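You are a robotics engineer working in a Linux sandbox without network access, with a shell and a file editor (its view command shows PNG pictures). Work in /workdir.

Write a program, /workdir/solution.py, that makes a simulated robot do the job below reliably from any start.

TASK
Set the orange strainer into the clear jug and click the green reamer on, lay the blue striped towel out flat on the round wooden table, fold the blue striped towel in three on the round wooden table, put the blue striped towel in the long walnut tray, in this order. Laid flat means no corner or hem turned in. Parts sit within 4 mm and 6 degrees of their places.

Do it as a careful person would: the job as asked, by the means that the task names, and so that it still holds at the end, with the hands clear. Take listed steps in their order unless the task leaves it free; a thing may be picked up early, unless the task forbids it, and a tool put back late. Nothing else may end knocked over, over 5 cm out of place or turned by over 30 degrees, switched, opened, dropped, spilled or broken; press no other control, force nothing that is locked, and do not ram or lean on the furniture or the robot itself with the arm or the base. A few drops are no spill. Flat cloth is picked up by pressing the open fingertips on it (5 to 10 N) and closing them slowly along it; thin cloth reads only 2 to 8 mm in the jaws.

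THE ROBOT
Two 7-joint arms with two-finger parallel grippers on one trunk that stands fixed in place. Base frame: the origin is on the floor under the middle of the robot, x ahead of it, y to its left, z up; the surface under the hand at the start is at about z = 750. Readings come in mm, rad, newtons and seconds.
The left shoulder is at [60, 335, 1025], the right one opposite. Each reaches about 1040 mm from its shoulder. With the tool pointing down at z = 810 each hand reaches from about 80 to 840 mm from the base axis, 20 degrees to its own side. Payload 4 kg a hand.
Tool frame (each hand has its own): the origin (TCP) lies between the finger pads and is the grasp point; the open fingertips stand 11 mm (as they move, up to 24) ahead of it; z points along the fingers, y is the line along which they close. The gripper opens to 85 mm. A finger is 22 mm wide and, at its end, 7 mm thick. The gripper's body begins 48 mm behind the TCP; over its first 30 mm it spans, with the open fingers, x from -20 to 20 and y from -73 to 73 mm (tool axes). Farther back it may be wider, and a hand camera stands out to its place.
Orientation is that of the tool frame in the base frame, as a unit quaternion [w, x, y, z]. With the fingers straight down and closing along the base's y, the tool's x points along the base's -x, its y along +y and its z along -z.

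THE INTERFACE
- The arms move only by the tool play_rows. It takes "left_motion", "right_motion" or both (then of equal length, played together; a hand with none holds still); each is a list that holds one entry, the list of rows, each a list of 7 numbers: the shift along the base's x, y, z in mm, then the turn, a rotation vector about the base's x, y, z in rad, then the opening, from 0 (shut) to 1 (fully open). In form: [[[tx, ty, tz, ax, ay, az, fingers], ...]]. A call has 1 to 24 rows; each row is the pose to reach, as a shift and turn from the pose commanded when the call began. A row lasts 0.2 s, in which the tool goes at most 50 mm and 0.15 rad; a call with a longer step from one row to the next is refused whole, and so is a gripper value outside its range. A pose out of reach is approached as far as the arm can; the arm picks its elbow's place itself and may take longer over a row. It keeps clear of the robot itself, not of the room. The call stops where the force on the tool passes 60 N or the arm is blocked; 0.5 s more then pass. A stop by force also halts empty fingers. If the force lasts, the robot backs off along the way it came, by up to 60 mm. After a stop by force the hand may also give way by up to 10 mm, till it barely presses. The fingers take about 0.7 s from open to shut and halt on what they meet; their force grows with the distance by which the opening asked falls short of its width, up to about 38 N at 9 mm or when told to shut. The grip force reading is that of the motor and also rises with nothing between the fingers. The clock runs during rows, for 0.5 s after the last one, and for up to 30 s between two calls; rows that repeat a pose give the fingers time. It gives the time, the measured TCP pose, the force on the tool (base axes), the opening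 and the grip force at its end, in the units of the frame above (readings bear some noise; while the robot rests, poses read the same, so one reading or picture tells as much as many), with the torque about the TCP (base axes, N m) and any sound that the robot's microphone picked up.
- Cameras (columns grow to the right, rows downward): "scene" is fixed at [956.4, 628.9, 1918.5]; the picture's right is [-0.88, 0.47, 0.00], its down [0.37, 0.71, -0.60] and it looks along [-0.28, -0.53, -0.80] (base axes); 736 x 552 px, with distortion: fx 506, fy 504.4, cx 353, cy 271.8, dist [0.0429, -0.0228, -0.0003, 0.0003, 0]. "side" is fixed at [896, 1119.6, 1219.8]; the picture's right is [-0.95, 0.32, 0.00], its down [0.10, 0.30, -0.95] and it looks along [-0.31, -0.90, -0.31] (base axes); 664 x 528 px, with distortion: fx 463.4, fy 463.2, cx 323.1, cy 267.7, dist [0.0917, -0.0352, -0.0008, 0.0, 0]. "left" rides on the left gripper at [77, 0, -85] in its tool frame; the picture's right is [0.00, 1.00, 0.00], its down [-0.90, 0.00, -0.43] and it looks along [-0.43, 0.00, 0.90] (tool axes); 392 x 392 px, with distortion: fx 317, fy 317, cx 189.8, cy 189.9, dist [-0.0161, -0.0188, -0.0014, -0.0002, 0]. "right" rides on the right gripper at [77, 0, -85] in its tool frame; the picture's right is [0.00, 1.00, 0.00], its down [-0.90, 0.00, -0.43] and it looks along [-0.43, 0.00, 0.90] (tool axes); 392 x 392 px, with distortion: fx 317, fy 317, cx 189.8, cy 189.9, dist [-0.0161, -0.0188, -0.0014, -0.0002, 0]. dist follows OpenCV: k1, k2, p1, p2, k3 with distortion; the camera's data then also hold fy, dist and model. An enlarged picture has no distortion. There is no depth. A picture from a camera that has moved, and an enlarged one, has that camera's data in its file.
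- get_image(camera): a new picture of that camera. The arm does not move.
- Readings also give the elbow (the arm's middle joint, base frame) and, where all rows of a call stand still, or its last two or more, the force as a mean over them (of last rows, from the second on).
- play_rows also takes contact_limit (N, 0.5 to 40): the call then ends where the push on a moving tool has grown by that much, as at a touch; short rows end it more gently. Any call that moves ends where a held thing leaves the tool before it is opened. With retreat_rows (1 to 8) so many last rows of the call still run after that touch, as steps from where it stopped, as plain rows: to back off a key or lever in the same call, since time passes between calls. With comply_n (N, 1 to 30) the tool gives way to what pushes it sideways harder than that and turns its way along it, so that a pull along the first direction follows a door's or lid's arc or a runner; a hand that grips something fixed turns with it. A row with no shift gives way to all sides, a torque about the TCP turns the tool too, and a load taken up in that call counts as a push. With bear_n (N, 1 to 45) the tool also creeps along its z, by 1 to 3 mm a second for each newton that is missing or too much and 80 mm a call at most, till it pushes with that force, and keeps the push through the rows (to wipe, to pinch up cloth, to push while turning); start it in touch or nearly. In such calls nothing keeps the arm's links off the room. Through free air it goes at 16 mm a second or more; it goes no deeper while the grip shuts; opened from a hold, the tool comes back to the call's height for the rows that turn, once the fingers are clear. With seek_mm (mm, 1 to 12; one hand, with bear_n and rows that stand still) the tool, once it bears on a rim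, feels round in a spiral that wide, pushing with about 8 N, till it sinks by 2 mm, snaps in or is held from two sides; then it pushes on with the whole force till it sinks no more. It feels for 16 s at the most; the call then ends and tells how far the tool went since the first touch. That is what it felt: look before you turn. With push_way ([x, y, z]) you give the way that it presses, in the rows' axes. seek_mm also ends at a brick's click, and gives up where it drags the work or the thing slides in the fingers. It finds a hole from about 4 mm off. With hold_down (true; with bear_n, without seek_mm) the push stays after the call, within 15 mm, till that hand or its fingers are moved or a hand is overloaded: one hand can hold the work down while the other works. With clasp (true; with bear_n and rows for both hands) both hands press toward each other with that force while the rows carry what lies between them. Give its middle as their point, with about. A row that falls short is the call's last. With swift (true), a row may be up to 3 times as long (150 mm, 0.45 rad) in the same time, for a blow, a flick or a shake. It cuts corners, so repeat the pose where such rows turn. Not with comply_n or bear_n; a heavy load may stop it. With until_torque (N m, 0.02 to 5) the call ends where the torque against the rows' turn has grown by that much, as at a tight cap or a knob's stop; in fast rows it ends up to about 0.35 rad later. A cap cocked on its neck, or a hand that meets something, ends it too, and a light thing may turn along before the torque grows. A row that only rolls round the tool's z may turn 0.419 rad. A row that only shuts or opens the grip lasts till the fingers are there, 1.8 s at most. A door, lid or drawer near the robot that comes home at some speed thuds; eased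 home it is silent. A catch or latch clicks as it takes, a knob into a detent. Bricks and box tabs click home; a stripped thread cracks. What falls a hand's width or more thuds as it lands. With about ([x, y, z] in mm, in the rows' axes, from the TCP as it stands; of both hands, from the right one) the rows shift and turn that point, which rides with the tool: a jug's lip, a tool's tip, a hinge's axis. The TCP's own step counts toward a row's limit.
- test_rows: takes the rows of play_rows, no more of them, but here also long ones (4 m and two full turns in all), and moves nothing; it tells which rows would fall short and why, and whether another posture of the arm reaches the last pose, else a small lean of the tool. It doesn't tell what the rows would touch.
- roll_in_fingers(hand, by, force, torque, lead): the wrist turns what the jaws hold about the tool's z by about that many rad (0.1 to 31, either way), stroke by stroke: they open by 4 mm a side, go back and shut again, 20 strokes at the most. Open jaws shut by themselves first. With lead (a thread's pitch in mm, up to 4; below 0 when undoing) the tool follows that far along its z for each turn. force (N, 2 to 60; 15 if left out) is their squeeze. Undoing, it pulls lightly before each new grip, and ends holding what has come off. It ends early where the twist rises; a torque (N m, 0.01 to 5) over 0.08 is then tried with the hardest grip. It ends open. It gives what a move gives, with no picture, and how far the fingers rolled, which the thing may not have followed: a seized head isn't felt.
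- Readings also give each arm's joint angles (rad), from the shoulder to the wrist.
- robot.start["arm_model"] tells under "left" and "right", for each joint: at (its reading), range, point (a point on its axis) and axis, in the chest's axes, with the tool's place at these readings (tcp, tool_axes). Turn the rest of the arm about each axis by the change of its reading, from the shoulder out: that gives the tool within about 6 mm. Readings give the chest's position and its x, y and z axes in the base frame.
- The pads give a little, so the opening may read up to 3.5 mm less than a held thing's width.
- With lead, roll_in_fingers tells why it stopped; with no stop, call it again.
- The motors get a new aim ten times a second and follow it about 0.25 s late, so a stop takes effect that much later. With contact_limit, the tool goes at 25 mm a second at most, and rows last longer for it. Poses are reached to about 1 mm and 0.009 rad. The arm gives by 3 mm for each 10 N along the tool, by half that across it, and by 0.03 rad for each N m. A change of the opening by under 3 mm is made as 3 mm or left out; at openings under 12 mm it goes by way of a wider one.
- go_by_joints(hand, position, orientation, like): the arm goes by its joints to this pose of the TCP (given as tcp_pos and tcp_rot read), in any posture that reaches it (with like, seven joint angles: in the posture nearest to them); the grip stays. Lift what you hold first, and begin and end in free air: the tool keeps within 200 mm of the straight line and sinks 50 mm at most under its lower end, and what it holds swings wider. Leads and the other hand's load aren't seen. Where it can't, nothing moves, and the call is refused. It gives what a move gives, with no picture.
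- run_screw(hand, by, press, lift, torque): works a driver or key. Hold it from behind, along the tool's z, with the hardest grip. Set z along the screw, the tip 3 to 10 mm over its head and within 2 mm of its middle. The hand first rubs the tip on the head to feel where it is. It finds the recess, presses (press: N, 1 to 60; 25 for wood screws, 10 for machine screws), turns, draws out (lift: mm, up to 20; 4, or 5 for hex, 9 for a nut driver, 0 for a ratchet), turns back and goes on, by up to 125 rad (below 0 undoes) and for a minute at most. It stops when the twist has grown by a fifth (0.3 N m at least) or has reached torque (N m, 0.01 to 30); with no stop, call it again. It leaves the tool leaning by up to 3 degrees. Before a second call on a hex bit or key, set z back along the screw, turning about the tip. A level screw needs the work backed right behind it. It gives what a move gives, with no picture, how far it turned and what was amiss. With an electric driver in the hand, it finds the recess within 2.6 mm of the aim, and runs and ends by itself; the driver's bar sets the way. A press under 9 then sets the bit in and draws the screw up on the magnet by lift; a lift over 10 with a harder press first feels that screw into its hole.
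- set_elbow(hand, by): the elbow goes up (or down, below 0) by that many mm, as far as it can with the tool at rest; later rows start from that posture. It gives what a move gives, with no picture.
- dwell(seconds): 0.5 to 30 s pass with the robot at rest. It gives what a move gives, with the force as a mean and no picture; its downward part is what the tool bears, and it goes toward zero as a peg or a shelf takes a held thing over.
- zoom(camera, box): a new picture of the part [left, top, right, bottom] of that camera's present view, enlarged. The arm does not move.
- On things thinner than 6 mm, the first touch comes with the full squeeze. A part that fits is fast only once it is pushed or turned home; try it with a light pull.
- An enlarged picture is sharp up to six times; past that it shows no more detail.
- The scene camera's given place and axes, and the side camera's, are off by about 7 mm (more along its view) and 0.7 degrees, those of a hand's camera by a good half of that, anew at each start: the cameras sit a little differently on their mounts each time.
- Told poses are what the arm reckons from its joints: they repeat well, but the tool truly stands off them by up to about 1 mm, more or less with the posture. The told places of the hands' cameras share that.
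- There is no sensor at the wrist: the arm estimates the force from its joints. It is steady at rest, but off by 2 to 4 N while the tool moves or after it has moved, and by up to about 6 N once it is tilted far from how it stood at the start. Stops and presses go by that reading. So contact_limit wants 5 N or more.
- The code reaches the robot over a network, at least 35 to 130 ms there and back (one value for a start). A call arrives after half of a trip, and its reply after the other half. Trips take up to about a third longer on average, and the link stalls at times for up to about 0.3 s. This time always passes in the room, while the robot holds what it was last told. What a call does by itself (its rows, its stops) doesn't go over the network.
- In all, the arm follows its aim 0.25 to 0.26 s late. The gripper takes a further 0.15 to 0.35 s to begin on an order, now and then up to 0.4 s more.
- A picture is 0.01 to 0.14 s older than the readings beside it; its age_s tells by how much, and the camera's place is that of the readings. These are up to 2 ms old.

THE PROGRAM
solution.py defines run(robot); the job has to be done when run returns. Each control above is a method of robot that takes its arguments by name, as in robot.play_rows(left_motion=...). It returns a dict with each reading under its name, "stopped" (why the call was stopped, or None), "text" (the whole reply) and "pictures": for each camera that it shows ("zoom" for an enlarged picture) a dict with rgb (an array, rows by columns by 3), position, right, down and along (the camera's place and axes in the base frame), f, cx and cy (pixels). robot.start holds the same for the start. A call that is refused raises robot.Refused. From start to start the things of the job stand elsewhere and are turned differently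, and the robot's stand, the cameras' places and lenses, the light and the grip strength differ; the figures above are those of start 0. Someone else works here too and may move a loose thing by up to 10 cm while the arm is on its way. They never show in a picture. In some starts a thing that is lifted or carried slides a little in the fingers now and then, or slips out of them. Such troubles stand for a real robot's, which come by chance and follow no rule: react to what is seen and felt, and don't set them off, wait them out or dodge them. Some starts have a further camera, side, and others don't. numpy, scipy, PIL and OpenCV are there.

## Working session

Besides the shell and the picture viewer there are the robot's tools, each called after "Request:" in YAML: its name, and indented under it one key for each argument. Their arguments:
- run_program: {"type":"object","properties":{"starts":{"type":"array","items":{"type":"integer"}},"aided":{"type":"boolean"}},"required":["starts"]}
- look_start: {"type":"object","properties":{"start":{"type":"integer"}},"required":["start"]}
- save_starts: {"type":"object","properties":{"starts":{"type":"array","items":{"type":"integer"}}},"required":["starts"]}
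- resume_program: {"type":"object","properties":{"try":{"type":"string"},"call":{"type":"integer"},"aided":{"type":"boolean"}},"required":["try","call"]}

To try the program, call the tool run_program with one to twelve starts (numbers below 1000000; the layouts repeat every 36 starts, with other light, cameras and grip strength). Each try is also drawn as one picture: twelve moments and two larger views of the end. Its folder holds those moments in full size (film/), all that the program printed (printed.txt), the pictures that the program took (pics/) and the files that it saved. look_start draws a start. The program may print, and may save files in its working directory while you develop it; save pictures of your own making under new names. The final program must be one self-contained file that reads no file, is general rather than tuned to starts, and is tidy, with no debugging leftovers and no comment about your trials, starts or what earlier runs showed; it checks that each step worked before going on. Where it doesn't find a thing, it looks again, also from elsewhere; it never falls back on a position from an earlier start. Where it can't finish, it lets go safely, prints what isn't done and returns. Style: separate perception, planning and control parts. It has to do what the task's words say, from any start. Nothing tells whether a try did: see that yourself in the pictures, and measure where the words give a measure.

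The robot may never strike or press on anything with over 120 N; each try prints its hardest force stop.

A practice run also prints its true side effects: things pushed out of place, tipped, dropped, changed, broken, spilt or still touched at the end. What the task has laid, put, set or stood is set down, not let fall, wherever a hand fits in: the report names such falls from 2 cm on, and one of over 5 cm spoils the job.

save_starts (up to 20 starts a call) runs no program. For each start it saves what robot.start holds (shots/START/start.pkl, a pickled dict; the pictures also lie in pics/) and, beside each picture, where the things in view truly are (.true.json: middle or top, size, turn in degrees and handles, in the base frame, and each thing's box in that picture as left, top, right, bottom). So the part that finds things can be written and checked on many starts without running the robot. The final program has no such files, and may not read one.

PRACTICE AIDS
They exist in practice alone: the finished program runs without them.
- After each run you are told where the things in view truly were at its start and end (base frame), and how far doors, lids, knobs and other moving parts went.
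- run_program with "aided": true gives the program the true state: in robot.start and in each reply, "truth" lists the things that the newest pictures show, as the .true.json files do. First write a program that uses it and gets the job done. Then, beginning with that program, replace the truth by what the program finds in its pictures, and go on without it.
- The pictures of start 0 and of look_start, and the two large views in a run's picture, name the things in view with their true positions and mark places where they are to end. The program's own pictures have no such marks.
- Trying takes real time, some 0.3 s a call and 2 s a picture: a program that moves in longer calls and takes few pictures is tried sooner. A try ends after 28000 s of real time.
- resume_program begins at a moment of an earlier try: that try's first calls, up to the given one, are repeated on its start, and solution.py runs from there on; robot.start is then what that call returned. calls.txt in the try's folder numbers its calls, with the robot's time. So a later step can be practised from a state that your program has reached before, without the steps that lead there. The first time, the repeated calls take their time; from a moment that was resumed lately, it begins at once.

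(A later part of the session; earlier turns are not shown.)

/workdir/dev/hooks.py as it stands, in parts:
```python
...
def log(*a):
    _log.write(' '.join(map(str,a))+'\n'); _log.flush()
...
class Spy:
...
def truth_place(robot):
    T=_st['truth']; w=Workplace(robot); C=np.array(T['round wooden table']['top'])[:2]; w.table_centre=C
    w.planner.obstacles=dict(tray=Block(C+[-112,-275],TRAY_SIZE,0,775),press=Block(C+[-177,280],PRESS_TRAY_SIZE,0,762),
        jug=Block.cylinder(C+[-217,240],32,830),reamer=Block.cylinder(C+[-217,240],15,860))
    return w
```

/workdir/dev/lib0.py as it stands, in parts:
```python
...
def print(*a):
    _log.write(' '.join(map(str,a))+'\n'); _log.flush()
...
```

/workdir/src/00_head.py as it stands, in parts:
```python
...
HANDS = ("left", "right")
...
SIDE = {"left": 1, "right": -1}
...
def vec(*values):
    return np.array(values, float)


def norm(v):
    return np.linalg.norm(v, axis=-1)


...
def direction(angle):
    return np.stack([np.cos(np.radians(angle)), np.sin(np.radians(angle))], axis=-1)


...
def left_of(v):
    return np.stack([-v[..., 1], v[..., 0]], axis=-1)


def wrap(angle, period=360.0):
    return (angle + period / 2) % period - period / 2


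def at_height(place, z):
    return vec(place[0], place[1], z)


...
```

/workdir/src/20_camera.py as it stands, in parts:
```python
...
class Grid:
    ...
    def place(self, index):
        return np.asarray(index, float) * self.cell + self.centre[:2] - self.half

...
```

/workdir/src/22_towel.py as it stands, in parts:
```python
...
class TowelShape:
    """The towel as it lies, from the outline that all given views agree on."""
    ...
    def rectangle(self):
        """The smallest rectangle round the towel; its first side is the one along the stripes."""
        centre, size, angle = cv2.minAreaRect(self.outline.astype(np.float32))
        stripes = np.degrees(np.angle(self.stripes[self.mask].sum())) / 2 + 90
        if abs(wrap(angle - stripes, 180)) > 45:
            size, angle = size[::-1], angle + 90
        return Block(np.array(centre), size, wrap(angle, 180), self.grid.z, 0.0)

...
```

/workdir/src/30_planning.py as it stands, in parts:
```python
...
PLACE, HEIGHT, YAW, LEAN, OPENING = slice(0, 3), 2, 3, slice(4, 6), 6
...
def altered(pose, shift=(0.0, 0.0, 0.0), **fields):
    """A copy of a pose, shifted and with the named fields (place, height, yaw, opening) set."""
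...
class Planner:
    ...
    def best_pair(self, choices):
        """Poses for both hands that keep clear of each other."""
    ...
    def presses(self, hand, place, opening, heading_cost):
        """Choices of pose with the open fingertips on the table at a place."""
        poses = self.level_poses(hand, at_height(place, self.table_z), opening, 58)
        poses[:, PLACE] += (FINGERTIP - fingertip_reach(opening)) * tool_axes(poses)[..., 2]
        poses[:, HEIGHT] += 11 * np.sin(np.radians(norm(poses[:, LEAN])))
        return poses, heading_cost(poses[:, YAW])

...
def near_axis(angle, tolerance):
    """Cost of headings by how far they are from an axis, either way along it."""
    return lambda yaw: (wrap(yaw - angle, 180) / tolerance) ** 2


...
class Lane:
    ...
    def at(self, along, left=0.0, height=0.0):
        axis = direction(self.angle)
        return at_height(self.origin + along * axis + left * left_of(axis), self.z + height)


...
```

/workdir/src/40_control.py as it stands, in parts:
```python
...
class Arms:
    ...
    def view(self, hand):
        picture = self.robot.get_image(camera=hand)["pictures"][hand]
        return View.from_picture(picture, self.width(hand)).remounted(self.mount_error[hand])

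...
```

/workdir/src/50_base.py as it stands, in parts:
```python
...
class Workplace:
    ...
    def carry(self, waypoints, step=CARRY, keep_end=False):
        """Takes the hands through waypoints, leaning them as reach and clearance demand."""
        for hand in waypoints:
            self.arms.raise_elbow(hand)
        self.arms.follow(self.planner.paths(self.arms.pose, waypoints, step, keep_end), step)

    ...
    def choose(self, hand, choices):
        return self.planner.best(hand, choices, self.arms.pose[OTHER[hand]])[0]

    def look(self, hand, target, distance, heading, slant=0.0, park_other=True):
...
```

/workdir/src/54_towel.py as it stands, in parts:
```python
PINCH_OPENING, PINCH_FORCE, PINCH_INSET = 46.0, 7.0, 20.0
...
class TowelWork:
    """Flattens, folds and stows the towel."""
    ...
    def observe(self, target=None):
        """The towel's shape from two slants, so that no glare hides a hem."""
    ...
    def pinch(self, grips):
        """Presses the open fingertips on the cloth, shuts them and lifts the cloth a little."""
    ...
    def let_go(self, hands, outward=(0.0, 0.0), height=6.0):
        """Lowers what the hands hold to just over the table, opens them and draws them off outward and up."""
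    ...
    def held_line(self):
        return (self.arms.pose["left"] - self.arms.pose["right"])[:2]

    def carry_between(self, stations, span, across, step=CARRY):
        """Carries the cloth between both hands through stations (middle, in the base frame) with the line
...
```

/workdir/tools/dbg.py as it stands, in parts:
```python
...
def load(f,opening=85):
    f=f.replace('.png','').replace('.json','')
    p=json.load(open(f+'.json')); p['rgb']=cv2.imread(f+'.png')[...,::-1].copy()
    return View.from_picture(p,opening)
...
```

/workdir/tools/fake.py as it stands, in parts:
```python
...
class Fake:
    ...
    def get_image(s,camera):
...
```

```bash
cd /workdir && cat src/54_towel.py
```

```text
PINCH_OPENING, PINCH_FORCE, PINCH_INSET = 46.0, 7.0, 20.0
TIP_INSET = 30.0
GATHERED_OPENING, RELEASE_OPENING = 13.0, 62.0
DIAGONAL = float(np.hypot(TOWEL_LENGTH, TOWEL_WIDTH))
GRIPPED_LENGTH = PINCH_INSET + PINCH_OPENING / 2  # cloth between a hem and the fingertips that hold it


class TowelWork:
    """Flattens, folds and stows the towel."""

    def __init__(self, place):
        self.place, self.arms, self.planner = place, place.arms, place.planner
        self.lane = choose_lane(place.table_centre, self.planner.table_z, self.planner.obstacles.values())
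        self.let_go_at = None

    # ---------------------------------------------------------------- looking

    def observe(self, target=None):
        """The towel's shape from two slants, so that no glare hides a hem."""
        target = self.lane.at(200) if target is None else target
        back = at_height(direction(self.lane.angle), 0)
        for distance in (560, 640, 640):
            views = [self.place.look("right", target - back * shift, distance, self.lane.angle, slant)
                     for shift, slant in ((0, 0), (60, 16))]
            shape = TowelShape(views, target, self.lane.z + 2)
            if not shape.cut.any():
                break
            target = at_height((shape.centre + shape.outline[shape.cut].mean(axis=0)) / 2, self.lane.z)
        return shape

    def observe_near(self, hand, target, heading):
        """The part of the towel round a target, seen by one hand while the other holds on."""
        views = [self.place.look(hand, target, 300, heading, slant, park_other=False) for slant in (8, 26)]
        return TowelShape(views, target, self.lane.z + 2)

    # ---------------------------------------------------------------- gripping and letting go

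    def pinch(self, grips):
        """Presses the open fingertips on the cloth, shuts them and lifts the cloth a little."""
        self.place.travel({hand: altered(grip, (0, 0, 28)) for hand, grip in grips.items()})
        self.arms.press_down(grips, PINCH_FORCE)
        self.arms.set_opening(grips, GATHERED_OPENING)
        eased = {hand: altered(self.arms.pose[hand], (0, 0, GIVE * self.arms.force(hand)[2])) for hand in grips}
        self.arms.move({hand: [pose, altered(pose, opening=0)] for hand, pose in eased.items()})
        self.arms.shift(grips, (0, 0, 25), SLOW)
        if not all(self.arms.holds_cloth(hand) for hand in grips):
            raise StepFailed("a pinch missed the cloth")

    def let_go(self, hands, outward=(0.0, 0.0), height=6.0):
        """Lowers what the hands hold to just over the table, opens them and draws them off outward and up."""
        z = self.lane.z + height
        low = {hand: fingertips_at(self.arms.pose[hand], z) for hand in hands}
        self.arms.move(low, SLOW)
        opened = {hand: altered(pose, opening=RELEASE_OPENING) for hand, pose in low.items()}
        raised = {hand: max(pose, fingertips_at(pose, z), key=lambda p: p[HEIGHT]) for hand, pose in opened.items()}
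        self.arms.move(raised, rest=4)
        self.place.carry({hand: [altered(pose, (*outward, 8)), altered(pose, (*outward, 60))]
                          for hand, pose in raised.items()}, 20)
        self.let_go_at = np.mean([pose[:2] for pose in low.values()], axis=0)

    def tip_grip(self, hand, corner, tip_ahead=0.0):
        """A pinch across a corner's tip; `tip_ahead` is the cost of having the camera over the cloth."""
        outward = angle_of(-corner.inward)
        across = near_axis(outward, 25)
        return self.place.choose(hand, self.planner.presses(
            hand, corner.place + TIP_INSET * corner.inward, PINCH_OPENING,
            lambda yaw: across(yaw) + tip_ahead * (np.abs(wrap(yaw - outward)) > 90)))

    def hem_grips(self, hem):
        """Pinches at the two ends of a hem that close across it, the left hand's at the end more to the left."""
        along = unit(hem.right - hem.left)
        ends = [(hem.left, along, hem.inward_left), (hem.right, -along, hem.inward_right)]
        ends.sort(key=lambda end: -end[0] @ left_of(direction(self.lane.angle)))
        choices = {}
        for hand, (corner, along, inward) in zip(HANDS, ends):
            across = near_axis(angle_of(left_of(unit(inward + 0.25 * along))), 25)
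            choices[hand] = self.planner.presses(
                hand, corner + PINCH_INSET * (along + inward), PINCH_OPENING,
                lambda yaw: across(yaw) + (hand == "left") * (direction(yaw) @ along < 0))
        return self.planner.best_pair(choices)

    def held_line(self):
        return (self.arms.pose["left"] - self.arms.pose["right"])[:2]

    def carry_between(self, stations, span, across, step=CARRY):
        """Carries the cloth between both hands through stations (middle, in the base frame) with the line
        between the hands turned to `across` and the fingers' faces along that line."""
        start, line = (self.arms.pose["left"] + self.arms.pose["right"])[PLACE] / 2, self.held_line()
        turn = wrap(across - angle_of(line))
        yaws = {hand: across + 180 * np.round((self.arms.pose[hand][YAW] + turn - across) / 180) for hand in HANDS}
        yaws = {hand: self.within_roll(hand, yaw, stations[-1]) for hand, yaw in yaws.items()}
        middles = [start + (stations[0] - start) * share for share in (0.25, 0.5, 0.75)] + list(stations)
        shares = [0.25, 0.5, 0.75] + [1.0] * len(stations)
        waypoints = {hand: [] for hand in HANDS}
        for middle, share in zip(middles, shares):
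            half = direction(angle_of(line) + share * turn) * (norm(line) + share * (span - norm(line))) / 2
            for hand in HANDS:
                pose = self.arms.pose[hand]
                waypoints[hand].append(altered(pose, SIDE[hand] * half, place=middle,
                                               yaw=pose[YAW] + share * (yaws[hand] - pose[YAW])))
        self.place.carry(waypoints, step)

    def within_roll(self, hand, yaw, place):
        bearing = self.planner.bearing(hand, place + at_height(SIDE[hand] * vec(0, 130), 0))
        return float(np.clip(yaw, bearing - 115, bearing + 115))

    # ---------------------------------------------------------------- laying flat

    def draw_out(self, shape):
        """Hangs the towel from one corner in the right hand and lays it along the lane's diagonal."""
        def merit(corner):
            just_held = self.let_go_at is not None and norm(corner.place - self.let_go_at) < 120
            return norm(corner.place - shape.centre) + 60 * corner.hemmed - 300 * just_held

        for corner in sorted(shape.corners, key=merit, reverse=True):
            try:
                grip = self.tip_grip("right", corner, tip_ahead=2.0)
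                break
            except StepFailed:
                continue
        else:
            raise StepFailed("no corner of the towel is in reach")
        self.pinch({"right": grip})
        top, end = self.lane.at(25, 115, DIAGONAL + 25), self.lane.at(485, -125, 20)
        pose = self.arms.pose["right"]
        hanging = altered(pose, place=top, yaw=angle_of(end - top))
        self.place.carry({"right": [altered(pose, place=(pose[PLACE] + top) / 2), hanging]})
        self.shake("right")
        self.place.carry({"right": [altered(hanging, place=end)]})
        return unit((top - end)[:2])

    def shake(self, hand):
        pose = self.arms.pose[hand]
        strokes = [altered(pose, (0, 0, rise)) for rise in (-60, -60, 10, 10, -60, -60, 10, 10, 0)]
        self.arms.move({hand: strokes}, step=100, swift=True, rest=3)

    def take_trailing_corner(self, trail):
        """Pinches the end that trails from the right hand with the left, if it is far enough for a corner."""
        held = self.arms.pose["right"][PLACE]
        target = at_height(held[:2] + trail * 440, self.lane.z)
        corner = self.observe_near("left", target, self.planner.bearing("left", target)).farthest_from(held)
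        if norm(corner.place - held[:2]) < 380:
            return False
        self.pinch({"left": self.tip_grip("left", corner)})
        return True

    def spread(self, most):
        """Draws the hands apart till the cloth between them is taut, and eases it again."""
        line = self.held_line()
        apart = unit(line) * max(most - norm(line), 1) / 2
        if self.arms.move({hand: altered(self.arms.pose[hand], SIDE[hand] * apart) for hand in HANDS},
                          step=5, contact_limit=5):
            return norm(self.held_line()) - 14
        return norm(self.held_line()) - 4

    def lay_doubled(self):
        """Lays the towel down doubled along the held diagonal, so that both short hems lie open."""
        across = self.lane.angle + 90
        self.carry_between([self.lane.at(335, -15, 310)], norm(self.held_line()) - 5, across)
        span = self.spread(490)
        self.carry_between([self.lane.at(325, -15, 270), self.lane.at(50, -15, 25)], span, across)
        self.let_go(HANDS)
        self.let_go_at = None

    def lay_outward(self):
        """Hangs the towel from the held short hem and draws it over the table's edge along the lane."""
        hang, end = TOWEL_LENGTH, TOWEL_LENGTH - GRIPPED_LENGTH + 5
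        stations = [(40, hang), (-65, hang), (-65, hang - 130), (60, 250), (260, 130), (end - 40, 35), (end, 30)]
        self.carry_between([self.lane.at(along, 0, height) for along, height in stations],
                           norm(self.held_line()), self.lane.angle + 90)
        self.let_go(HANDS, direction(self.lane.angle) * 35)

    def lay_inward(self):
        """Hangs the towel from the held short hem over the lane's far end and lays it toward the robot."""
        hang, span = TOWEL_LENGTH, norm(self.held_line())
        far = next(along for along in range(540, 0, -10) if all(
            self.planner.reaches(hand, self.lane.at(along, SIDE[hand] * span / 2, hang)) for hand in HANDS))
        end = np.clip(far - TOWEL_LENGTH - 20, -10, GRIPPED_LENGTH)
        stations = [(250, hang + 15), (far, hang), (far - 5, hang - 30), (far - 230, 170), (end + 40, 35), (end, 30)]
        self.carry_between([self.lane.at(along, 0, height) for along, height in stations], span, self.lane.angle + 90)
        self.let_go(HANDS, direction(self.lane.angle) * -35)

    def smooth(self, outline, way, distance):
        """Slides the towel along its length under both hands, which pulls out the hem that trails."""
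        axis = direction(outline.angle) * np.sign(direction(outline.angle) @ direction(self.lane.angle))
        spots = {hand: outline.centre - 75 * axis + SIDE[hand] * 115 * left_of(axis) for hand in HANDS}
        presses = self.planner.best_pair({hand: self.planner.presses(hand, spot, 30, near_axis(0, 200))
                                          for hand, spot in spots.items()})
        self.place.travel({hand: altered(pose, (0, 0, 28)) for hand, pose in presses.items()})
        self.arms.press_down(presses, 5)
        self.arms.shift(HANDS, way * distance * axis, 8)
        self.arms.shift(HANDS, (0, 0, 40), 20)

    def choose_hem(self, shape):
        """The best short hem that both hands can pinch, with those pinches; the one last held comes last."""
        def merit(hem):
            just_held = self.let_go_at is not None and norm(hem.middle - self.let_go_at) < 120
            return min(hem.length, TOWEL_WIDTH - 10) - 70 * just_held + 0.02 * hem.middle[0]

        for hem in sorted((hem for hem in shape.hems() if hem.length > 200), key=merit, reverse=True):
            try:
                return hem, self.hem_grips(hem)
            except StepFailed:
                continue
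        return None, None

    def flatten_once(self, shape):
        """Does the next thing that opens the towel; returns where to look for it afterwards."""
        hem, grips = self.choose_hem(shape)
        if hem:
            faces_outward = unit(hem.inward_left + hem.inward_right) @ direction(self.lane.angle) < -0.8
            self.pinch(grips)
            self.lay_outward() if faces_outward else self.lay_inward()
        elif self.take_trailing_corner(self.draw_out(shape)):
            self.lay_doubled()
            return self.lane.at(90)
        else:
            self.let_go(["right"])
        return self.lane.at(200)

    # ---------------------------------------------------------------- folding

    def fold_over(self, hem, travel, height=20.0):
        """Turns a short hem over onto the towel, so that it comes to lie `travel` from where it was."""
        inward = unit(hem.inward_left + hem.inward_right)
        self.pinch(self.hem_grips(hem))
        start = (self.arms.pose["left"] + self.arms.pose["right"])[:2] / 2
        reach = travel - 2 * GRIPPED_LENGTH
        arc = [(0.15, 62), (0.35, 88), (0.55, 90), (0.8, 65), (1.0, height + 8)]
        across = self.lane.angle + 90 + wrap(angle_of(inward) - self.lane.angle, 180)
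        self.carry_between([at_height(start + share * reach * inward, self.lane.z + rise) for share, rise in arc],
                           norm(self.held_line()), across, step=20)
        self.let_go(HANDS, inward * 35, height)

    # ---------------------------------------------------------------- recovering

    def put_down_what_is_held(self):
        for hand in HANDS:
            if not self.arms.holds_cloth(hand):
                pose = self.arms.pose[hand]
                self.arms.move({hand: altered(pose, opening=RELEASE_OPENING)})
                self.place.travel({hand: self.place.rest_pose(hand)})
        holding = [hand for hand in HANDS if self.arms.holds_cloth(hand)]
        if not holding:
            return
        if max(self.arms.pose[hand][HEIGHT] for hand in holding) > self.lane.z + 60:
            offsets = {hand: SIDE[hand] * (min(norm(self.held_line()), 240) / 2 if len(holding) == 2 else 0)
                       for hand in holding}
            self.place.carry({hand: [altered(self.arms.pose[hand], place=self.lane.at(along, left, height))
                                     for along, height in ((40, 520), (330, 30))] for hand, left in offsets.items()})
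        self.let_go(holding)


def is_flat(shape):
    length, width = shape.rectangle().size
    return (not shape.cut.any() and shape.area > 0.965 * TOWEL_LENGTH * TOWEL_WIDTH
            and shape.area > 0.95 * length * width
            and len(shape.corners) == 4 and all(corner.hemmed for corner in shape.corners))
```

```bash
cd /workdir && cat dev/hooks.py dev/r1.py dev/r2.py tools/build.sh tools/brief.sh tools/mont.py
```

```text
# ---------------- dev hooks
import traceback,time as _time,builtins,json as _json
np.set_printoptions(precision=1,suppress=True,linewidth=220)
_log=open('log.txt','w')
def log(*a):
    _log.write(' '.join(map(str,a))+'\n'); _log.flush()
_st=dict(n=0,truth={},clock=0,pics=0,shape=0,depth=0)
class Spy:
    def __init__(s,robot):
        s._r=robot; s.start=robot.start; s.start.setdefault('arm_model',{'left': {'point': [[60.0, 330.0, -128.4], [60.1, 335.4, 0.0], [117.9, 340.2, 202.4], [172.1, 333.2, 405.6], [342.5, 217.8, 371.9], [430.7, 161.8, 354.3], [430.6, 161.7, 186.8]], 'axis': [[0.0, 0.0, -1.0], [0.0273, 0.9996, 0.0], [0.2735, -0.0075, 0.9619], [0.51, 0.849, -0.1384], [0.8332, -0.5275, -0.166], [0.535, 0.8449, 0.0002], [-0.0002, 0.0004, -1.0]]}, 'right': {'point': [[60.0, -330.0, -128.4], [59.5, -335.4, 0.0], [124.8, -347.9, 199.7], [187.0, -349.1, 400.8], [349.1, -218.5, 387.8], [433.3, -154.6, 380.5], [432.9, -154.4, 213.0]], 'axis': [[0.0, 0.0, 1.0], [0.0936, 0.9956, 0.0], [-0.3133, 0.0295, -0.9492], [-0.5777, 0.7874, 0.2151], [-0.7953, -0.6023, 0.0688], [-0.6037, 0.7972, 0.0008], [0.0014, 0.0, 1.0]]}}); s.Refused=robot.Refused; s._t(robot.start)
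    def _t(s,r):
        for t in r.get('truth',[]): _st['truth'][t['name']]=t
        _st['clock']=r.get('clock',_st['clock'])
    def __getattr__(s,name):
        f=getattr(s._r,name)
        def g(**kw):
            r=f(**kw); _st['n']+=1; s._t(r)
            if name=='play_rows':
                hs=[h for h in HANDS if h+'_motion' in kw]
                extra=[l for l in r['text'].split('\n') if l and not l.startswith(('clock','left_','right_','chest','left joints','right joints'))]
                log('    %3d %6.1f n%d'%(_st['n'],r['clock'],len(kw[hs[0]+'_motion'][0])),*['| %s %s F%s w%.1f g%.0f s%.0f'%(h[0],np.array(r[h+'_tcp_pos']),np.array(r[h+'_contact_force']),r[h+'_gripper_width'],r[h+'_gripper_force'],swivel(r,h)) for h in hs],*[e.split(';')[0].replace('the force on the tool changed by as much as was asked','CONTACT')[:160] for e in extra])
                if extra and 'CONTACT' not in str(extra) and 'as was asked' not in str(extra): log('      J',*[np.degrees(r[h+'_joint angles']).round() for h in HANDS],*[np.array(r[h+'_elbow']) for h in HANDS])
            elif name=='set_elbow': log('    %3d %6.1f elbow %s %.0f -> s%.0f'%(_st['n'],r['clock'],kw['hand'],kw['by'],swivel(r,kw['hand'])),r['stopped'] or '')
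            return r
        return g
def swivel(r,h):
    S=vec(60,335*SIDE[h],1025); z=Rotation.from_quat(np.roll(r[h+'_tcp_rot'],-1)).as_matrix()[:,2]
    u=unit(np.array(r[h+'_tcp_pos'])-WRIST*z-S); up=unit(UP-u*u[2]); e=np.array(r[h+'_elbow'])-S
    return np.degrees(np.arctan2(e@np.cross(up,u),e@up))
def towel_truth():
    t=_st['truth'].get('blue striped towel')
    return 'T%s top%d open%.2f'%(np.array(t['own_corners']).astype(int).tolist(),t['top_z'],t['lies_open']) if t else ''
def trace(cls,*names):
    for name in names:
        def mk(f,name):
            def g(self,*a,**k):
                log('>> %s call %d t%.0f'%(name,_st['n'],_st['clock']))
                try: r=f(self,*a,**k)
                except Exception as e:
                    log('!! %s: %r'%(name,e)); raise
                if isinstance(r,(bool,np.bool_)): log('== %s -> %s'%(name,r))
                return r
            return g
        if hasattr(cls,name): setattr(cls,name,mk(getattr(cls,name),name))
_init=TowelShape.__init__
def _shape_init(S,views,centre,z):
    _init(S,views,centre,z); _st['shape']+=1
    im,seen=S.grid.draw(views[0]); im2,seen2=S.grid.draw(views[-1]); im[~seen]=im2[~seen]; seen=seen|seen2
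    im=(np.clip(im,0,255)*(0.5+0.5*seen[...,None])).astype(np.uint8)
    px=lambda p:tuple(int(round(v)) for v in np.clip(S.grid.index(p),0,900)[::-1])
    for p,c in zip(S.outline,S.cut): cv2.circle(im,px(p),1,(255,0,255) if c else (255,255,0),-1)
    for c in S.corners: cv2.circle(im,px(c.place),8,(0,255,0) if c.hemmed else (255,0,0),2)
    for h in S.hems(): cv2.line(im,px(h.left),px(h.right),(0,255,255),2)
    r=S.rectangle(); im=np.ascontiguousarray(im[110:-110,170:-170][::-1,::-1])
    txt='A%.3f %.0fx%.0f h%s'%(S.area/135000,*r.size,[int(h.length) for h in S.hems()])
    cv2.putText(im,'#%d c%d '%(_st['shape'],_st['n'])+txt,(5,50),0,0.8,(255,255,0),2)
    cv2.imwrite('shape%02d.jpg'%_st['shape'],im[...,::-1])
    log('## shape',_st['shape'],txt,'cut',int(S.cut.sum()),[(c.place.astype(int).tolist(),int(c.spread),int(c.hemmed)) for c in S.corners][:6],towel_truth())
TowelShape.__init__=_shape_init
trace(TowelWork,'draw_out','take_trailing_corner','lay_doubled','lay_outward','lay_inward','spread','smooth','fold_over','put_down_what_is_held','pinch','fold','stow','let_go')
def truth_place(robot):
    T=_st['truth']; w=Workplace(robot); C=np.array(T['round wooden table']['top'])[:2]; w.table_centre=C
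    w.planner.obstacles=dict(tray=Block(C+[-112,-275],TRAY_SIZE,0,775),press=Block(C+[-177,280],PRESS_TRAY_SIZE,0,762),
        jug=Block.cylinder(C+[-217,240],32,830),reamer=Block.cylinder(C+[-217,240],15,860))
    return w
def run(robot):
    robot=Spy(robot); w=truth_place(robot)
    tw=TowelWork(w); log('lane',tw.lane.origin-w.table_centre,tw.lane.angle); tgt=None
    for i in range(8):
        try:
            s=tw.observe(tgt); tgt=None
            if is_flat(s): log('FLAT'); break
            if i<7 and _st['clock']<260: tgt=tw.flatten_once(s)
            else: break
        except StepFailed as e:
            log('failed',e); tw.put_down_what_is_held()
import os
def claim():
    for base in ('/workdir/dev/claims','/tmp/claims'):
        try:
            os.makedirs(base,exist_ok=True)
            for i in range(100):
                try: os.mkdir(base+'/%d'%i); log('claimed',base,i); return i
                except FileExistsError: pass
        except Exception as e: log('no',base,e)
    return 0
def run(robot):
    robot=Spy(robot); w=truth_place(robot); claim()
    tw=TowelWork(w)
    s=TowelShape([w.look('right',tw.lane.at(200),560,0,0)],tw.lane.at(200),752)
    hems=sorted(s.hems(),key=lambda h:h.middle[0])
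    tw.fold_over(hems[0],296,45)
    s=TowelShape([w.look('right',tw.lane.at(250),400,0,0,False)],tw.lane.at(200),756)
#!/bin/bash
cd /workdir
if [ -z "$1" ]; then cat src/*.py | sed -e :a -e '/^\n*$/{$d;N;ba' -e '}' > solution.py; else cat src/*.py dev/hooks.py dev/$1.py > solution.py; fi
python3 -m py_compile solution.py && wc -l solution.py; date +%T
#!/bin/bash
for d in "$@"; do echo "=== $d"; grep -v '^    ' $d/log.txt | grep -v '>> pinch\|>> let_go\|^lane\|^!!\|^== \|>> spread\|>> take_tr' | sed -e 's/ cut \([0-9]*\) \[.*\] T\[.*\] top/ cut\1 top/' -e 's/## shape /#/' -e 's/ call / c/' | cut -c1-200 | tr '\n' ' ' | sed 's/>>/\n>>/g'; echo; done
import sys,cv2,numpy as np,os
# mont.py out cols size files...
out,cols,size=sys.argv[1],int(sys.argv[2]),int(sys.argv[3]); fs=sys.argv[4:]
ims=[]
for f in fs:
    im=cv2.imread(f); h,w=im.shape[:2]; s=size/max(h,w)
    im=cv2.resize(im,(int(w*s),int(h*s)),interpolation=cv2.INTER_CUBIC if s>1 else cv2.INTER_AREA)
    cv2.putText(im,os.path.basename(f)[:-4] if len(set(map(os.path.dirname,fs)))==1 else f.split('/')[1]+' '+os.path.basename(f)[:-4],(3,14),0,0.45,(0,255,255),1)
    ims.append(im)
H=max(i.shape[0] for i in ims); W=max(i.shape[1] for i in ims)
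ims=[np.pad(i,((0,H-i.shape[0]),(0,W-i.shape[1]),(0,0))) for i in ims]
while len(ims)%cols: ims.append(np.zeros_like(ims[0]))
cv2.imwrite(out,np.vstack([np.hstack(ims[i:i+cols]) for i in range(0,len(ims),cols)]))
```

```bash
cd /workdir && python3 - <<'E'
import json,glob
f=sorted(glob.glob('shots/0/**/*.true.json',recursive=True))
d=json.load(open(f[0]))
for t in (d if isinstance(d,list) else d.get('things',d)):
    if 'towel' in str(t): print(t)
E
ls runs/025*/; cat runs/025*/printed.txt | tail -30
```

```text
{'name': 'blue striped towel', 'centre': [536.0, -268.0, 770.0], 'corners': [[658.0, -308.0, 760.0], [638.0, -177.0, 751.0], [426.0, -225.0, 756.0], [435.0, -333.0, 753.0]], 'top_z': 817.0, 'own_corners': [[426.0, -225.0, 756.0], [435.0, -333.0, 753.0], [564.0, -295.0, 780.0], [633.0, -205.0, 751.0]], 'lies_open': 0.24}
calls.txt
film
film.png
log.txt
pics
printed.txt
shape01.jpg
shape02.jpg
solution.py
```

```bash
cd /workdir && cat > dev/r3.py <<'E'
import os
def claim():
    base='/workdir/dev/claims'
    os.makedirs(base,exist_ok=True)
    for i in range(100):
        try: os.mkdir(base+'/%d'%i); log('claimed',i); return i
        except FileExistsError: pass
def crease(tw,r,along,path,height=12):
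    ax=direction(r.angle)
    spots={h:r.centre+along*ax+SIDE[h]*(r.size[1]/2-PINCH_INSET)*left_of(ax) for h in HANDS}
    tw.pinch(tw.planner.best_pair({h:tw.planner.presses(h,p,PINCH_OPENING,near_axis(r.angle+90,20)) for h,p in spots.items()}))
    start=r.centre+along*ax
    tw.carry_between([at_height(start+s*ax,tw.lane.z+h) for s,h in path],norm(tw.held_line()),r.angle+90,step=20)
    tw.let_go(HANDS,ax*25*np.sign(path[-1][0]-path[-2][0]),height)
def see(tw,tgt):
    return TowelShape([tw.place.look('right',tgt,480,0,0),tw.place.look('right',tgt,400,0,24)],tgt,756)
def run(robot):
    robot=Spy(robot); w=truth_place(robot); v=claim()
    tw=TowelWork(w)
    r=tw.observe().rectangle(); L=r.size[0]
    if v%2==0:
        crease(tw,r,L/2-140,[(-70,100),(-150,140),(-120,115),(-60,65),(-15,25)])
        r=see(tw,tw.lane.at(160)).rectangle()
        crease(tw,r,-r.size[0]/2+145,[(60,100),(150,140),(125,118),(65,70),(18,25)])
    else:
        crease(tw,r,L/2-150,[(-60,80),(-150,110),(-230,70),(-277,28)])
    see(tw,tw.lane.at(160))
E
rm -rf dev/claims; tools/build.sh r3
```

```text
1127 solution.py
16:27:43
```

Request:
resume_program:
  try: "023_start24"
  call: 65
  aided: true

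```text
start 24: the program crashed; ended at 268 s after 30 calls; force stops 0; side effects: glass cloth is still touched; picture: runs/026_start24/film.png
truly, at the start (base frame, mm): press jug middle [666.0, 59.0, 784.0], turned -90.0 degrees; press strainer middle [751.0, 59.0, 767.0], turned -90.0 degrees; reamer middle [706.0, 144.0, 776.0], turned -90.0 degrees; blue striped towel middle [636.0, -168.0, 770.0], its own corners [[526.0, -125.0, 756.0], [535.0, -233.0, 753.0], [664.0, -195.0, 780.0], [733.0, -105.0, 751.0]], 24% lying open; round wooden table top [883.0, -181.0, 750.0], turned -90.0 degrees; long walnut tray inside top [771.0, -456.0, 755.0], turned -90.0 degrees; press tray middle [706.0, 99.0, 756.0], turned -90.0 degrees
truly, at the end (base frame, mm): press jug middle [666.0, 59.0, 784.0], turned -90.0 degrees; press strainer middle [751.0, 59.0, 767.0], turned -90.0 degrees; reamer middle [706.0, 144.0, 776.0], turned -90.0 degrees; blue striped towel middle [652.0, -166.0, 754.0], its own corners [[473.0, -291.0, 751.0], [520.0, -12.0, 751.0], [635.0, -22.0, 751.0], [636.0, -303.0, 753.0]], 63% lying open; round wooden table top [883.0, -181.0, 750.0], turned -90.0 degrees; long walnut tray inside top [771.0, -456.0, 755.0], turned -90.0 degrees; press tray middle [706.0, 99.0, 756.0], turned -90.0 degrees; long walnut tray middle [771.0, -456.0, 762.0], turned -90.0 degrees
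Traceback (most recent call last):
  File "solution.py", line 1124, in run
    crease(tw,r,-r.size[0]/2+145,[(60,100),(150,140),(125,118),(65,70),(18,25)])
    ~~~~~~^^^^^^^^^^^^^^^^^^^^^^^^^^^^^^^^^^^^^^^^^^^^^^^^^^^^^^^^^^^^^^^^^^^^^^
  File "solution.py", line 1111, in crease
    tw.pinch(tw.planner.best_pair({h:tw.planner.presses(h,p,PINCH_OPENING,near_axis(r.angle+90,20)) for h,p in spots.items()}))
    ~~~~~~~~^^^^^^^^^^^^^^^^^^^^^^^^^^^^^^^^^^^^^^^^^^^^^^^^^^^^^^^^^^^^^^^^^^^^^^^^^^^^^^^^^^^^^^^^^^^^^^^^^^^^^^^^^^^^^^^^^^^
  File "solution.py", line 1073, in g
    try: r=f(self,*a,**k)
           ~^^^^^^^^^^^^^
  File "solution.py", line 821, in pinch
    raise StepFailed("a pinch missed the cloth")
<run_path>.StepFailed: a pinch missed the cloth
```

Request:
resume_program:
  try: "023_start24"
  call: 65
  aided: true

```text
start 24: the program ran to its end; ended at 240 s after 19 calls; force stops 0; side effects: none; picture: runs/027_start24/film.png
truly, at the start (base frame, mm): press jug middle [666.0, 59.0, 784.0], turned -90.0 degrees; press strainer middle [751.0, 59.0, 767.0], turned -90.0 degrees; reamer middle [706.0, 144.0, 776.0], turned -90.0 degrees; blue striped towel middle [636.0, -168.0, 770.0], its own corners [[526.0, -125.0, 756.0], [535.0, -233.0, 753.0], [664.0, -195.0, 780.0], [733.0, -105.0, 751.0]], 24% lying open; round wooden table top [883.0, -181.0, 750.0], turned -90.0 degrees; long walnut tray inside top [771.0, -456.0, 755.0], turned -90.0 degrees; press tray middle [706.0, 99.0, 756.0], turned -90.0 degrees
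truly, at the end (base frame, mm): press jug middle [666.0, 59.0, 784.0], turned -90.0 degrees; press strainer middle [751.0, 59.0, 767.0], turned -90.0 degrees; reamer middle [706.0, 144.0, 776.0], turned -90.0 degrees; blue striped towel middle [541.0, -173.0, 753.0], its own corners [[483.0, -321.0, 751.0], [468.0, -36.0, 751.0], [597.0, -31.0, 774.0], [598.0, -307.0, 756.0]], 36% lying open; round wooden table top [883.0, -181.0, 750.0], turned -90.0 degrees; long walnut tray inside top [771.0, -456.0, 755.0], turned -90.0 degrees; press tray middle [706.0, 99.0, 756.0], turned -90.0 degrees
```

```bash
cd /workdir && cat runs/026*/log.txt | cut -c1-260; cat runs/027*/log.txt | cut -c1-260; ls runs/026*/pics runs/027*/pics; python3 tools/mont.py view/m.jpg 3 520 runs/026*/shape*.jpg runs/027*/shape02.jpg $(ls runs/026*/pics/*right.png | tail -1) $(ls runs/027*/pics/*right.png | tail -2)
```

```text
claimed 0
      1  195.3 n6 | r [ 615.7 -170.7 1200.3] F[-0.8  2.1  1.6] w85.2 g0 s6
      3  197.5 n6 | r [ 432.1 -170.9 1173.6] F[-1.3  1.4  2.5] w85.2 g0 s-0
## shape 1 A0.982 450x303 h[297, 291] cut 0 [([466, -330], 93, 1), ([901, -322], 82, 1), ([905, -27], 100, 1), ([460, -36], 102, 1)] T[[461, -323, 751], [455, -36, 751], [896, -26, 760], [884, -297, 757]] top769 open0.98
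>> pinch call 4 t198
      5  203.8 n15 | l [577.6 190.4 986.3] F[-0.3  0.7 -3.3] w65.6 g0 s6 | r [ 605.3 -237.9 1061.5] F[-0.4  1.9  1.3] w65.2 g0 s12
      6  207.5 n14 | l [765.  -32.5 802.1] F[-0.6 -1.9  0. ] w47.6 g0 s29 | r [ 771.  -309.3  800.2] F[-1.3  2.4  0.3] w45.2 g0 s20
      7  210.5 n8 | l [765.7 -32.6 776.1] F[-1.1 -1.4  4.1] w46.4 g0 s30 | r [ 772.3 -308.6  774.6] F[-2.8  0.5  5.8] w45.6 g0 s19
      8  211.3 n1 | l [766.  -32.6 776.1] F[-0.5 -1.6  4.4] w46.4 g1 s30
      9  212.1 n1 | l [766.  -32.5 776.1] F[-0.6 -1.7  5.3] w46.4 g0 s30
     10  214.2 n1 | l [766.4 -33.5 778.1] F[-2.1 -2.2  6.1] w11.2 g1 s30 | r [ 774.  -308.2  777.1] F[-0.1  0.5  9.9] w12.8 g1 s20
     11  220.0 n2 | l [766.3 -33.1 778.1] F[-1.5 -1.8  3.5] w2.8 g7 s30 | r [ 772.2 -307.8  777. ] F[-1.6 -0.2  3.7] w2.4 g29 s19
     12  221.2 n3 | l [765.1 -32.9 797. ] F[ 0.9 -1.4 -1.1] w2.4 g6 s29 | r [ 771.5 -309.1  798.8] F[0.  2.2 0.6] w2.4 g29 s19
     13  227.2 n23 | l [746.5 -42.8 797.4] F[ 2.5 -2.4 -0.9] w2.4 g6 s13 | r [ 757.4 -307.2  799.9] F[-0.2  3.1  0.7] w2.4 g28 s20
>> let_go call 13 t227
     14  228.1 n1 | l [747.  -42.4 788.9] F[ 2.2 -2.7  1.2] w2.4 g6 s13 | r [ 756.8 -306.7  787.8] F[ 0.7  2.8 -0.3] w2.4 g29 s20
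     15  229.7 n5 | l [746.2 -41.8 789.9] F[3.  1.5 1.1] w62.0 g0 s12 | r [ 756.6 -307.1  787.6] F[0.4 1.3 0.7] w62.0 g0 s20
     16  231.5 n5 | l [769.6 -42.2 849.7] F[ 2.2 -1.5 -0.2] w62.0 g0 s11 | r [ 779.3 -306.9  846.9] F[ 0.5  0.  -1.3] w62.0 g0 s20
     17  236.0 n13 | l [616.8 149.5 979. ] F[ 0.4 -0.9 -1.4] w72.0 g0 s7 | r [ 696.4 -249.4 1017.9] F[-1.1  1.  -0.3] w72.0 g0 s16
     18  239.8 n12 | l [ 387.7  425.  1029.1] F[-0.1 -2.  -1. ] w84.0 g0 s-1 | r [ 575.9 -169.9 1119.6] F[-0.1  0.6  1.6] w84.0 g0 s4
     20  243.1 n7 | r [ 460.2 -170.5 1001.3] F[1.6 1.2 2.6] w84.0 g0 s0
## shape 2 A0.666 307x303 h[300] cut 40 [([801, -321], 84, 1), ([785, -21], 96, 1), ([496, -31], 103, 1)] T[[491, -314, 751], [494, -27, 751], [651, -22, 751], [664, -305, 758]] top769 open0.67
>> pinch call 21 t243
     22  249.2 n13 | l [517.2 179.4 984.9] F[ 2.8 -2.6 -2. ] w64.0 g0 s6 | r [ 563.2 -241.2  975.4] F[-1.5  0.4  0.7] w64.0 g0 s9
     23  253.2 n13 | l [633.8 -40.7 799.4] F[1.4 0.  0.5] w44.8 g0 s16 | r [ 639.8 -303.8  799.7] F[ 0.1  1.9 -2. ] w47.6 g0 s18
     24  255.8 n8 | l [634.8 -40.9 774.4] F[0.9 0.9 1.2] w44.8 g0 s15 | r [ 640.8 -303.9  775.1] F[-0.2  2.7  4.5] w45.6 g1 s17 stopped in row 8 (right hand): CONTACT
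     25  256.6 n1 | l [634.5 -41.  774.1] F[0.9 0.5 3.9] w45.2 g0 s16
     26  257.4 n1 | l [635.3 -41.1 773.9] F[0.3 1.5 4.7] w45.2 g0 s16
     27  258.3 n1 | l [635.2 -41.1 773.8] F[0.8 0.8 4.9] w45.2 g1 s16
     28  260.7 n1 | l [636.9 -41.5 776.5] F[ 2.8 -0.2  6.8] w11.6 g1 s16 | r [ 641.4 -303.8  777.6] F[0.6 2.3 6.3] w13.2 g1 s17
     29  266.5 n2 | l [635.2 -41.6 776.8] F[ 0.7 -0.3  5.1] w4.0 g7 s16 | r [ 639.8 -304.1  777.4] F[0.4 1.2 3.2] w0.0 g23 s18
     30  267.9 n3 | l [634.4 -40.6 796.9] F[ 2.5  0.7 -2.5] w2.8 g4 s16 | r [ 639.6 -303.9  801.2] F[0.2 1.2 1.3] w0.0 g23 s18
!! pinch: StepFailed('a pinch missed the cloth')
claimed 1
      1  195.1 n6 | r [ 615.4 -171.1 1200.5] F[-0.9  1.9  1. ] w85.2 g0 s6
      3  197.2 n6 | r [ 432.3 -170.6 1174.4] F[0.4 1.8 2.8] w85.2 g0 s0
## shape 1 A0.982 450x303 h[298, 292] cut 0 [([466, -330], 93, 1), ([901, -322], 82, 1), ([904, -26], 97, 1), ([460, -36], 102, 1)] T[[461, -323, 751], [455, -36, 751], [896, -26, 760], [884, -297, 757]] top769 open0.98
>> pinch call 4 t197
      5  202.5 n14 | l [640.6 103.4 971. ] F[-0.4 -0.3 -1.9] w58.4 g0 s9 | r [ 660.9 -263.6 1019.2] F[0.  2.4 0.8] w58.4 g0 s16
      6  205.8 n13 | l [755.4 -33.3 802.1] F[ 0.9 -1.4 -0.9] w46.4 g0 s27 | r [ 762.2 -306.4  799.1] F[-1.4  0.4  0.6] w46.4 g0 s22
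      7  208.1 n8 | l [756.5 -33.6 775.7] F[-1.  -1.6  3.1] w46.8 g1 s27 | r [ 762.7 -306.6  773.7] F[-0.7  1.3  7.4] w46.4 g1 s22
      8  208.9 n1 | l [756.9 -33.5 775.6] F[-0.9 -1.6  3.9] w46.8 g1 s27
      9  211.5 n1 | l [758.7 -33.4 778.2] F[ 1.6 -0.6  6.2] w13.2 g1 s27 | r [ 763.7 -306.8  776.4] F[-1.9  1.3 10.6] w12.4 g1 s22
     10  217.4 n2 | l [757.3 -33.4 778.3] F[ 1.  -1.4  3.5] w4.0 g4 s27 | r [ 763.1 -306.6  776.4] F[-1.4  1.7  5. ] w2.8 g9 s22
     11  219.1 n3 | l [755.7 -33.4 797.7] F[ 0.  -1.6 -1.4] w2.0 g29 s27 | r [ 761.4 -306.6  797.3] F[-1.   2.8 -0.5] w2.8 g9 s22
     12  224.9 n22 | l [478.1 -45.9 801.9] F[-0.1 -1.3  0.5] w2.0 g28 s11 | r [ 484.9 -310.5  802.4] F[ 0.2  1.5 -0.2] w2.8 g9 s15
>> let_go call 12 t225
     13  225.9 n2 | l [478.5 -46.4 788.2] F[-0.4 -1.1  1.4] w2.0 g28 s11 | r [ 484.5 -310.8  786. ] F[-2.8  1.3  2.2] w2.8 g8 s15
     14  228.3 n5 | l [478.5 -46.  788. ] F[ 1.7 -0.1  1.2] w62.4 g0 s11 | r [ 484.8 -311.1  786.4] F[-2.7  0.5  1.5] w62.0 g0 s15
     15  230.1 n5 | l [453.9 -46.6 848. ] F[-0.5  0.5 -1.8] w62.4 g0 s11 | r [ 459.3 -310.8  846.7] F[-1.8  0.3  0. ] w62.0 g0 s14
     16  236.3 n24 | l [ 387.1  426.  1029.3] F[-1.1 -2.  -0.3] w84.4 g0 s-2 | r [ 575.1 -170.5 1119.9] F[0.3 0.7 1. ] w82.8 g0 s4
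     18  239.6 n7 | r [ 459.7 -170.8 1001.6] F[0.8 1.9 2.3] w82.8 g0 s0
## shape 2 A0.338 159x305 h[305] cut 150 [([624, -327], 83, 1), ([613, -22], 90, 1)] T[[483, -321, 751], [468, -36, 751], [597, -31, 774], [598, -307, 756]] top774 open0.36
runs/026_start24/pics:
090_right.json
090_right.png
092_right.json
092_right.png
094_right.json
094_right.png
112_right.json
112_right.png
114_right.json
114_right.png

runs/027_start24/pics:
090_right.json
090_right.png
092_right.json
092_right.png
094_right.json
094_right.png
110_right.json
110_right.png
112_right.json
112_right.png
```

View /workdir/view/m.jpg

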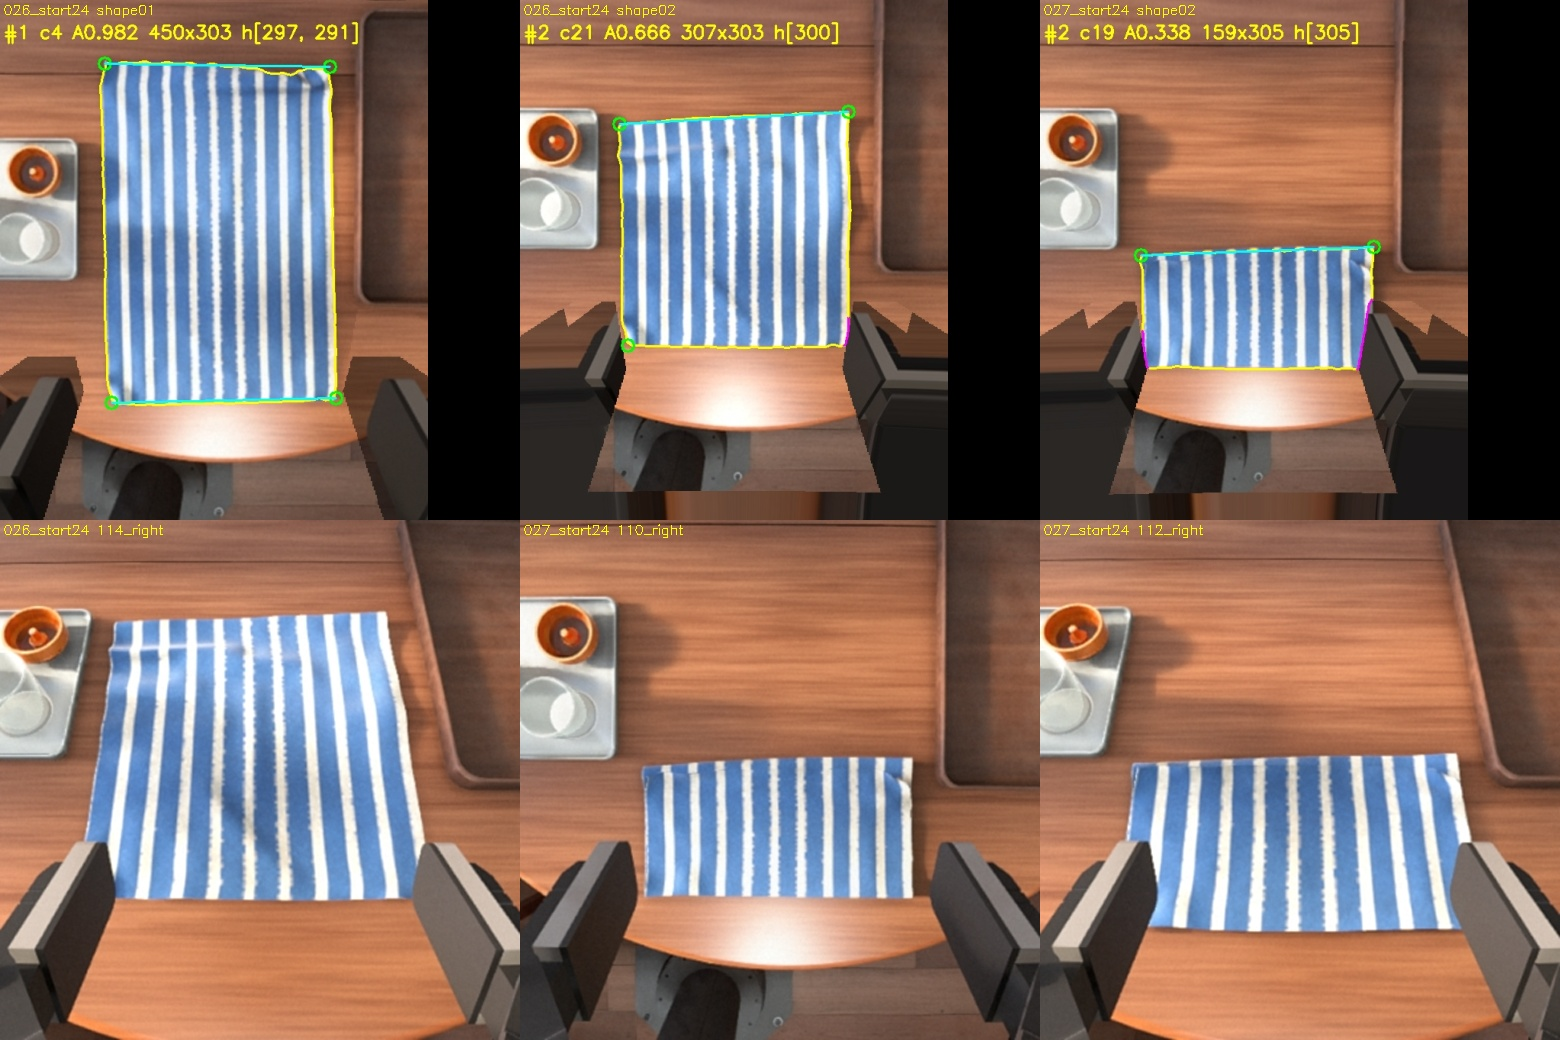

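```bash
cd /workdir && tail -5 runs/027*/calls.txt && cat > dev/r4.py <<'E'
import os
def claim():
    base='/workdir/dev/claims'
    os.makedirs(base,exist_ok=True)
    for i in range(100):
        try: os.mkdir(base+'/%d'%i); log('claimed',i); return i
        except FileExistsError: pass
def see(tw,tgt,z=756):
    return TowelShape([tw.place.look('right',tgt,520,0,0),tw.place.look('right',tgt-vec(50,0,0),460,0,16)],tgt,z)
def run(robot):
    global PINCH_OPENING,GATHERED_OPENING
    robot=Spy(robot); w=truth_place(robot); v=claim()
    tw=TowelWork(w); A=tw.arms
    r=see(tw,tw.lane.at(80)).rectangle()
    op,inset=[(46,20),(70,32),(60,45),(85,40)][v]
    GATHERED_OPENING=22
    out=-left_of(direction(r.angle))
    spot=r.centre+out*(r.size[1]/2-inset)
    g=w.choose('right',tw.planner.presses('right',spot,op,lambda yaw:(wrap(yaw-r.angle)/8)**2))
    tw.pinch({'right':g})
    A.view('right')
    p=A.pose['right']; tray=tw.planner.obstacles['tray']; T=lambda s,h:at_height(tray.centre+s*direction(tray.angle),755+h)
    top=altered(p,place=at_height(r.centre+out*60,750+330))
    w.carry({'right':[top]}); robot.get_image(camera='scene')
    q=altered(p,yaw=p[YAW]-90)
    hang=300-inset-op/2
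    w.carry({'right':[altered(q,place=T(140,hang+70))]}); robot.get_image(camera='scene')
    w.carry({'right':[altered(q,place=T(s,h)) for s,h in [(140,hang+5),(120,hang-30),(20,hang-130),(-70,60),(150-hang-10,25)]]},20)
    tw.lane=replace(tw.lane,z=755)
    tw.let_go(['right'],(-5,0),10)
    see(tw,T(0,0),760)
E
rm -rf dev/claims; tools/build.sh r4
```

```text
80 230.1 s play_rows
81 236.3 s play_rows
82 236.5 s get_image
83 239.6 s play_rows
84 239.8 s get_image
1131 solution.py
16:35:38
```

Request:
resume_program:
  try: "027_start24"
  call: 84
  aided: true

```text
start 24: the program ran to its end; ended at 290 s after 23 calls; force stops 0; side effects: none; picture: runs/028_start24/film.png
truly, at the start (base frame, mm): press jug middle [666.0, 59.0, 784.0], turned -90.0 degrees; press strainer middle [751.0, 59.0, 767.0], turned -90.0 degrees; reamer middle [706.0, 144.0, 776.0], turned -90.0 degrees; blue striped towel middle [636.0, -168.0, 770.0], its own corners [[526.0, -125.0, 756.0], [535.0, -233.0, 753.0], [664.0, -195.0, 780.0], [733.0, -105.0, 751.0]], 24% lying open; round wooden table top [883.0, -181.0, 750.0], turned -90.0 degrees; long walnut tray inside top [771.0, -456.0, 755.0], turned -90.0 degrees; press tray middle [706.0, 99.0, 756.0], turned -90.0 degrees
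truly, at the end (base frame, mm): press jug middle [666.0, 59.0, 784.0], turned -90.0 degrees; press strainer middle [751.0, 59.0, 767.0], turned -90.0 degrees; reamer middle [706.0, 144.0, 776.0], turned -90.0 degrees; blue striped towel middle [781.0, -464.0, 765.0], its own corners [[740.0, -495.0, 756.0], [899.0, -486.0, 756.0], [911.0, -531.0, 770.0], [660.0, -496.0, 789.0]], 31% lying open; round wooden table top [883.0, -181.0, 750.0], turned -90.0 degrees; long walnut tray inside top [771.0, -456.0, 755.0], turned -90.0 degrees; long walnut tray middle [771.0, -456.0, 762.0], turned -90.0 degrees
```

Request:
resume_program:
  try: "027_start24"
  call: 84
  aided: true

```text
start 24: the program ran to its end; ended at 290 s after 23 calls; force stops 0; side effects: none; picture: runs/029_start24/film.png
truly, at the start (base frame, mm): press jug middle [666.0, 59.0, 784.0], turned -90.0 degrees; press strainer middle [751.0, 59.0, 767.0], turned -90.0 degrees; reamer middle [706.0, 144.0, 776.0], turned -90.0 degrees; blue striped towel middle [636.0, -168.0, 770.0], its own corners [[526.0, -125.0, 756.0], [535.0, -233.0, 753.0], [664.0, -195.0, 780.0], [733.0, -105.0, 751.0]], 24% lying open; round wooden table top [883.0, -181.0, 750.0], turned -90.0 degrees; long walnut tray inside top [771.0, -456.0, 755.0], turned -90.0 degrees; press tray middle [706.0, 99.0, 756.0], turned -90.0 degrees
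truly, at the end (base frame, mm): press jug middle [666.0, 59.0, 784.0], turned -90.0 degrees; press strainer middle [751.0, 59.0, 767.0], turned -90.0 degrees; reamer middle [706.0, 144.0, 776.0], turned -90.0 degrees; blue striped towel middle [774.0, -451.0, 762.0], its own corners [[643.0, -393.0, 757.0], [902.0, -390.0, 756.0], [913.0, -514.0, 784.0], [638.0, -499.0, 767.0]], 32% lying open; round wooden table top [883.0, -181.0, 750.0], turned -90.0 degrees; long walnut tray inside top [771.0, -456.0, 755.0], turned -90.0 degrees; long walnut tray middle [771.0, -456.0, 762.0], turned -90.0 degrees
```

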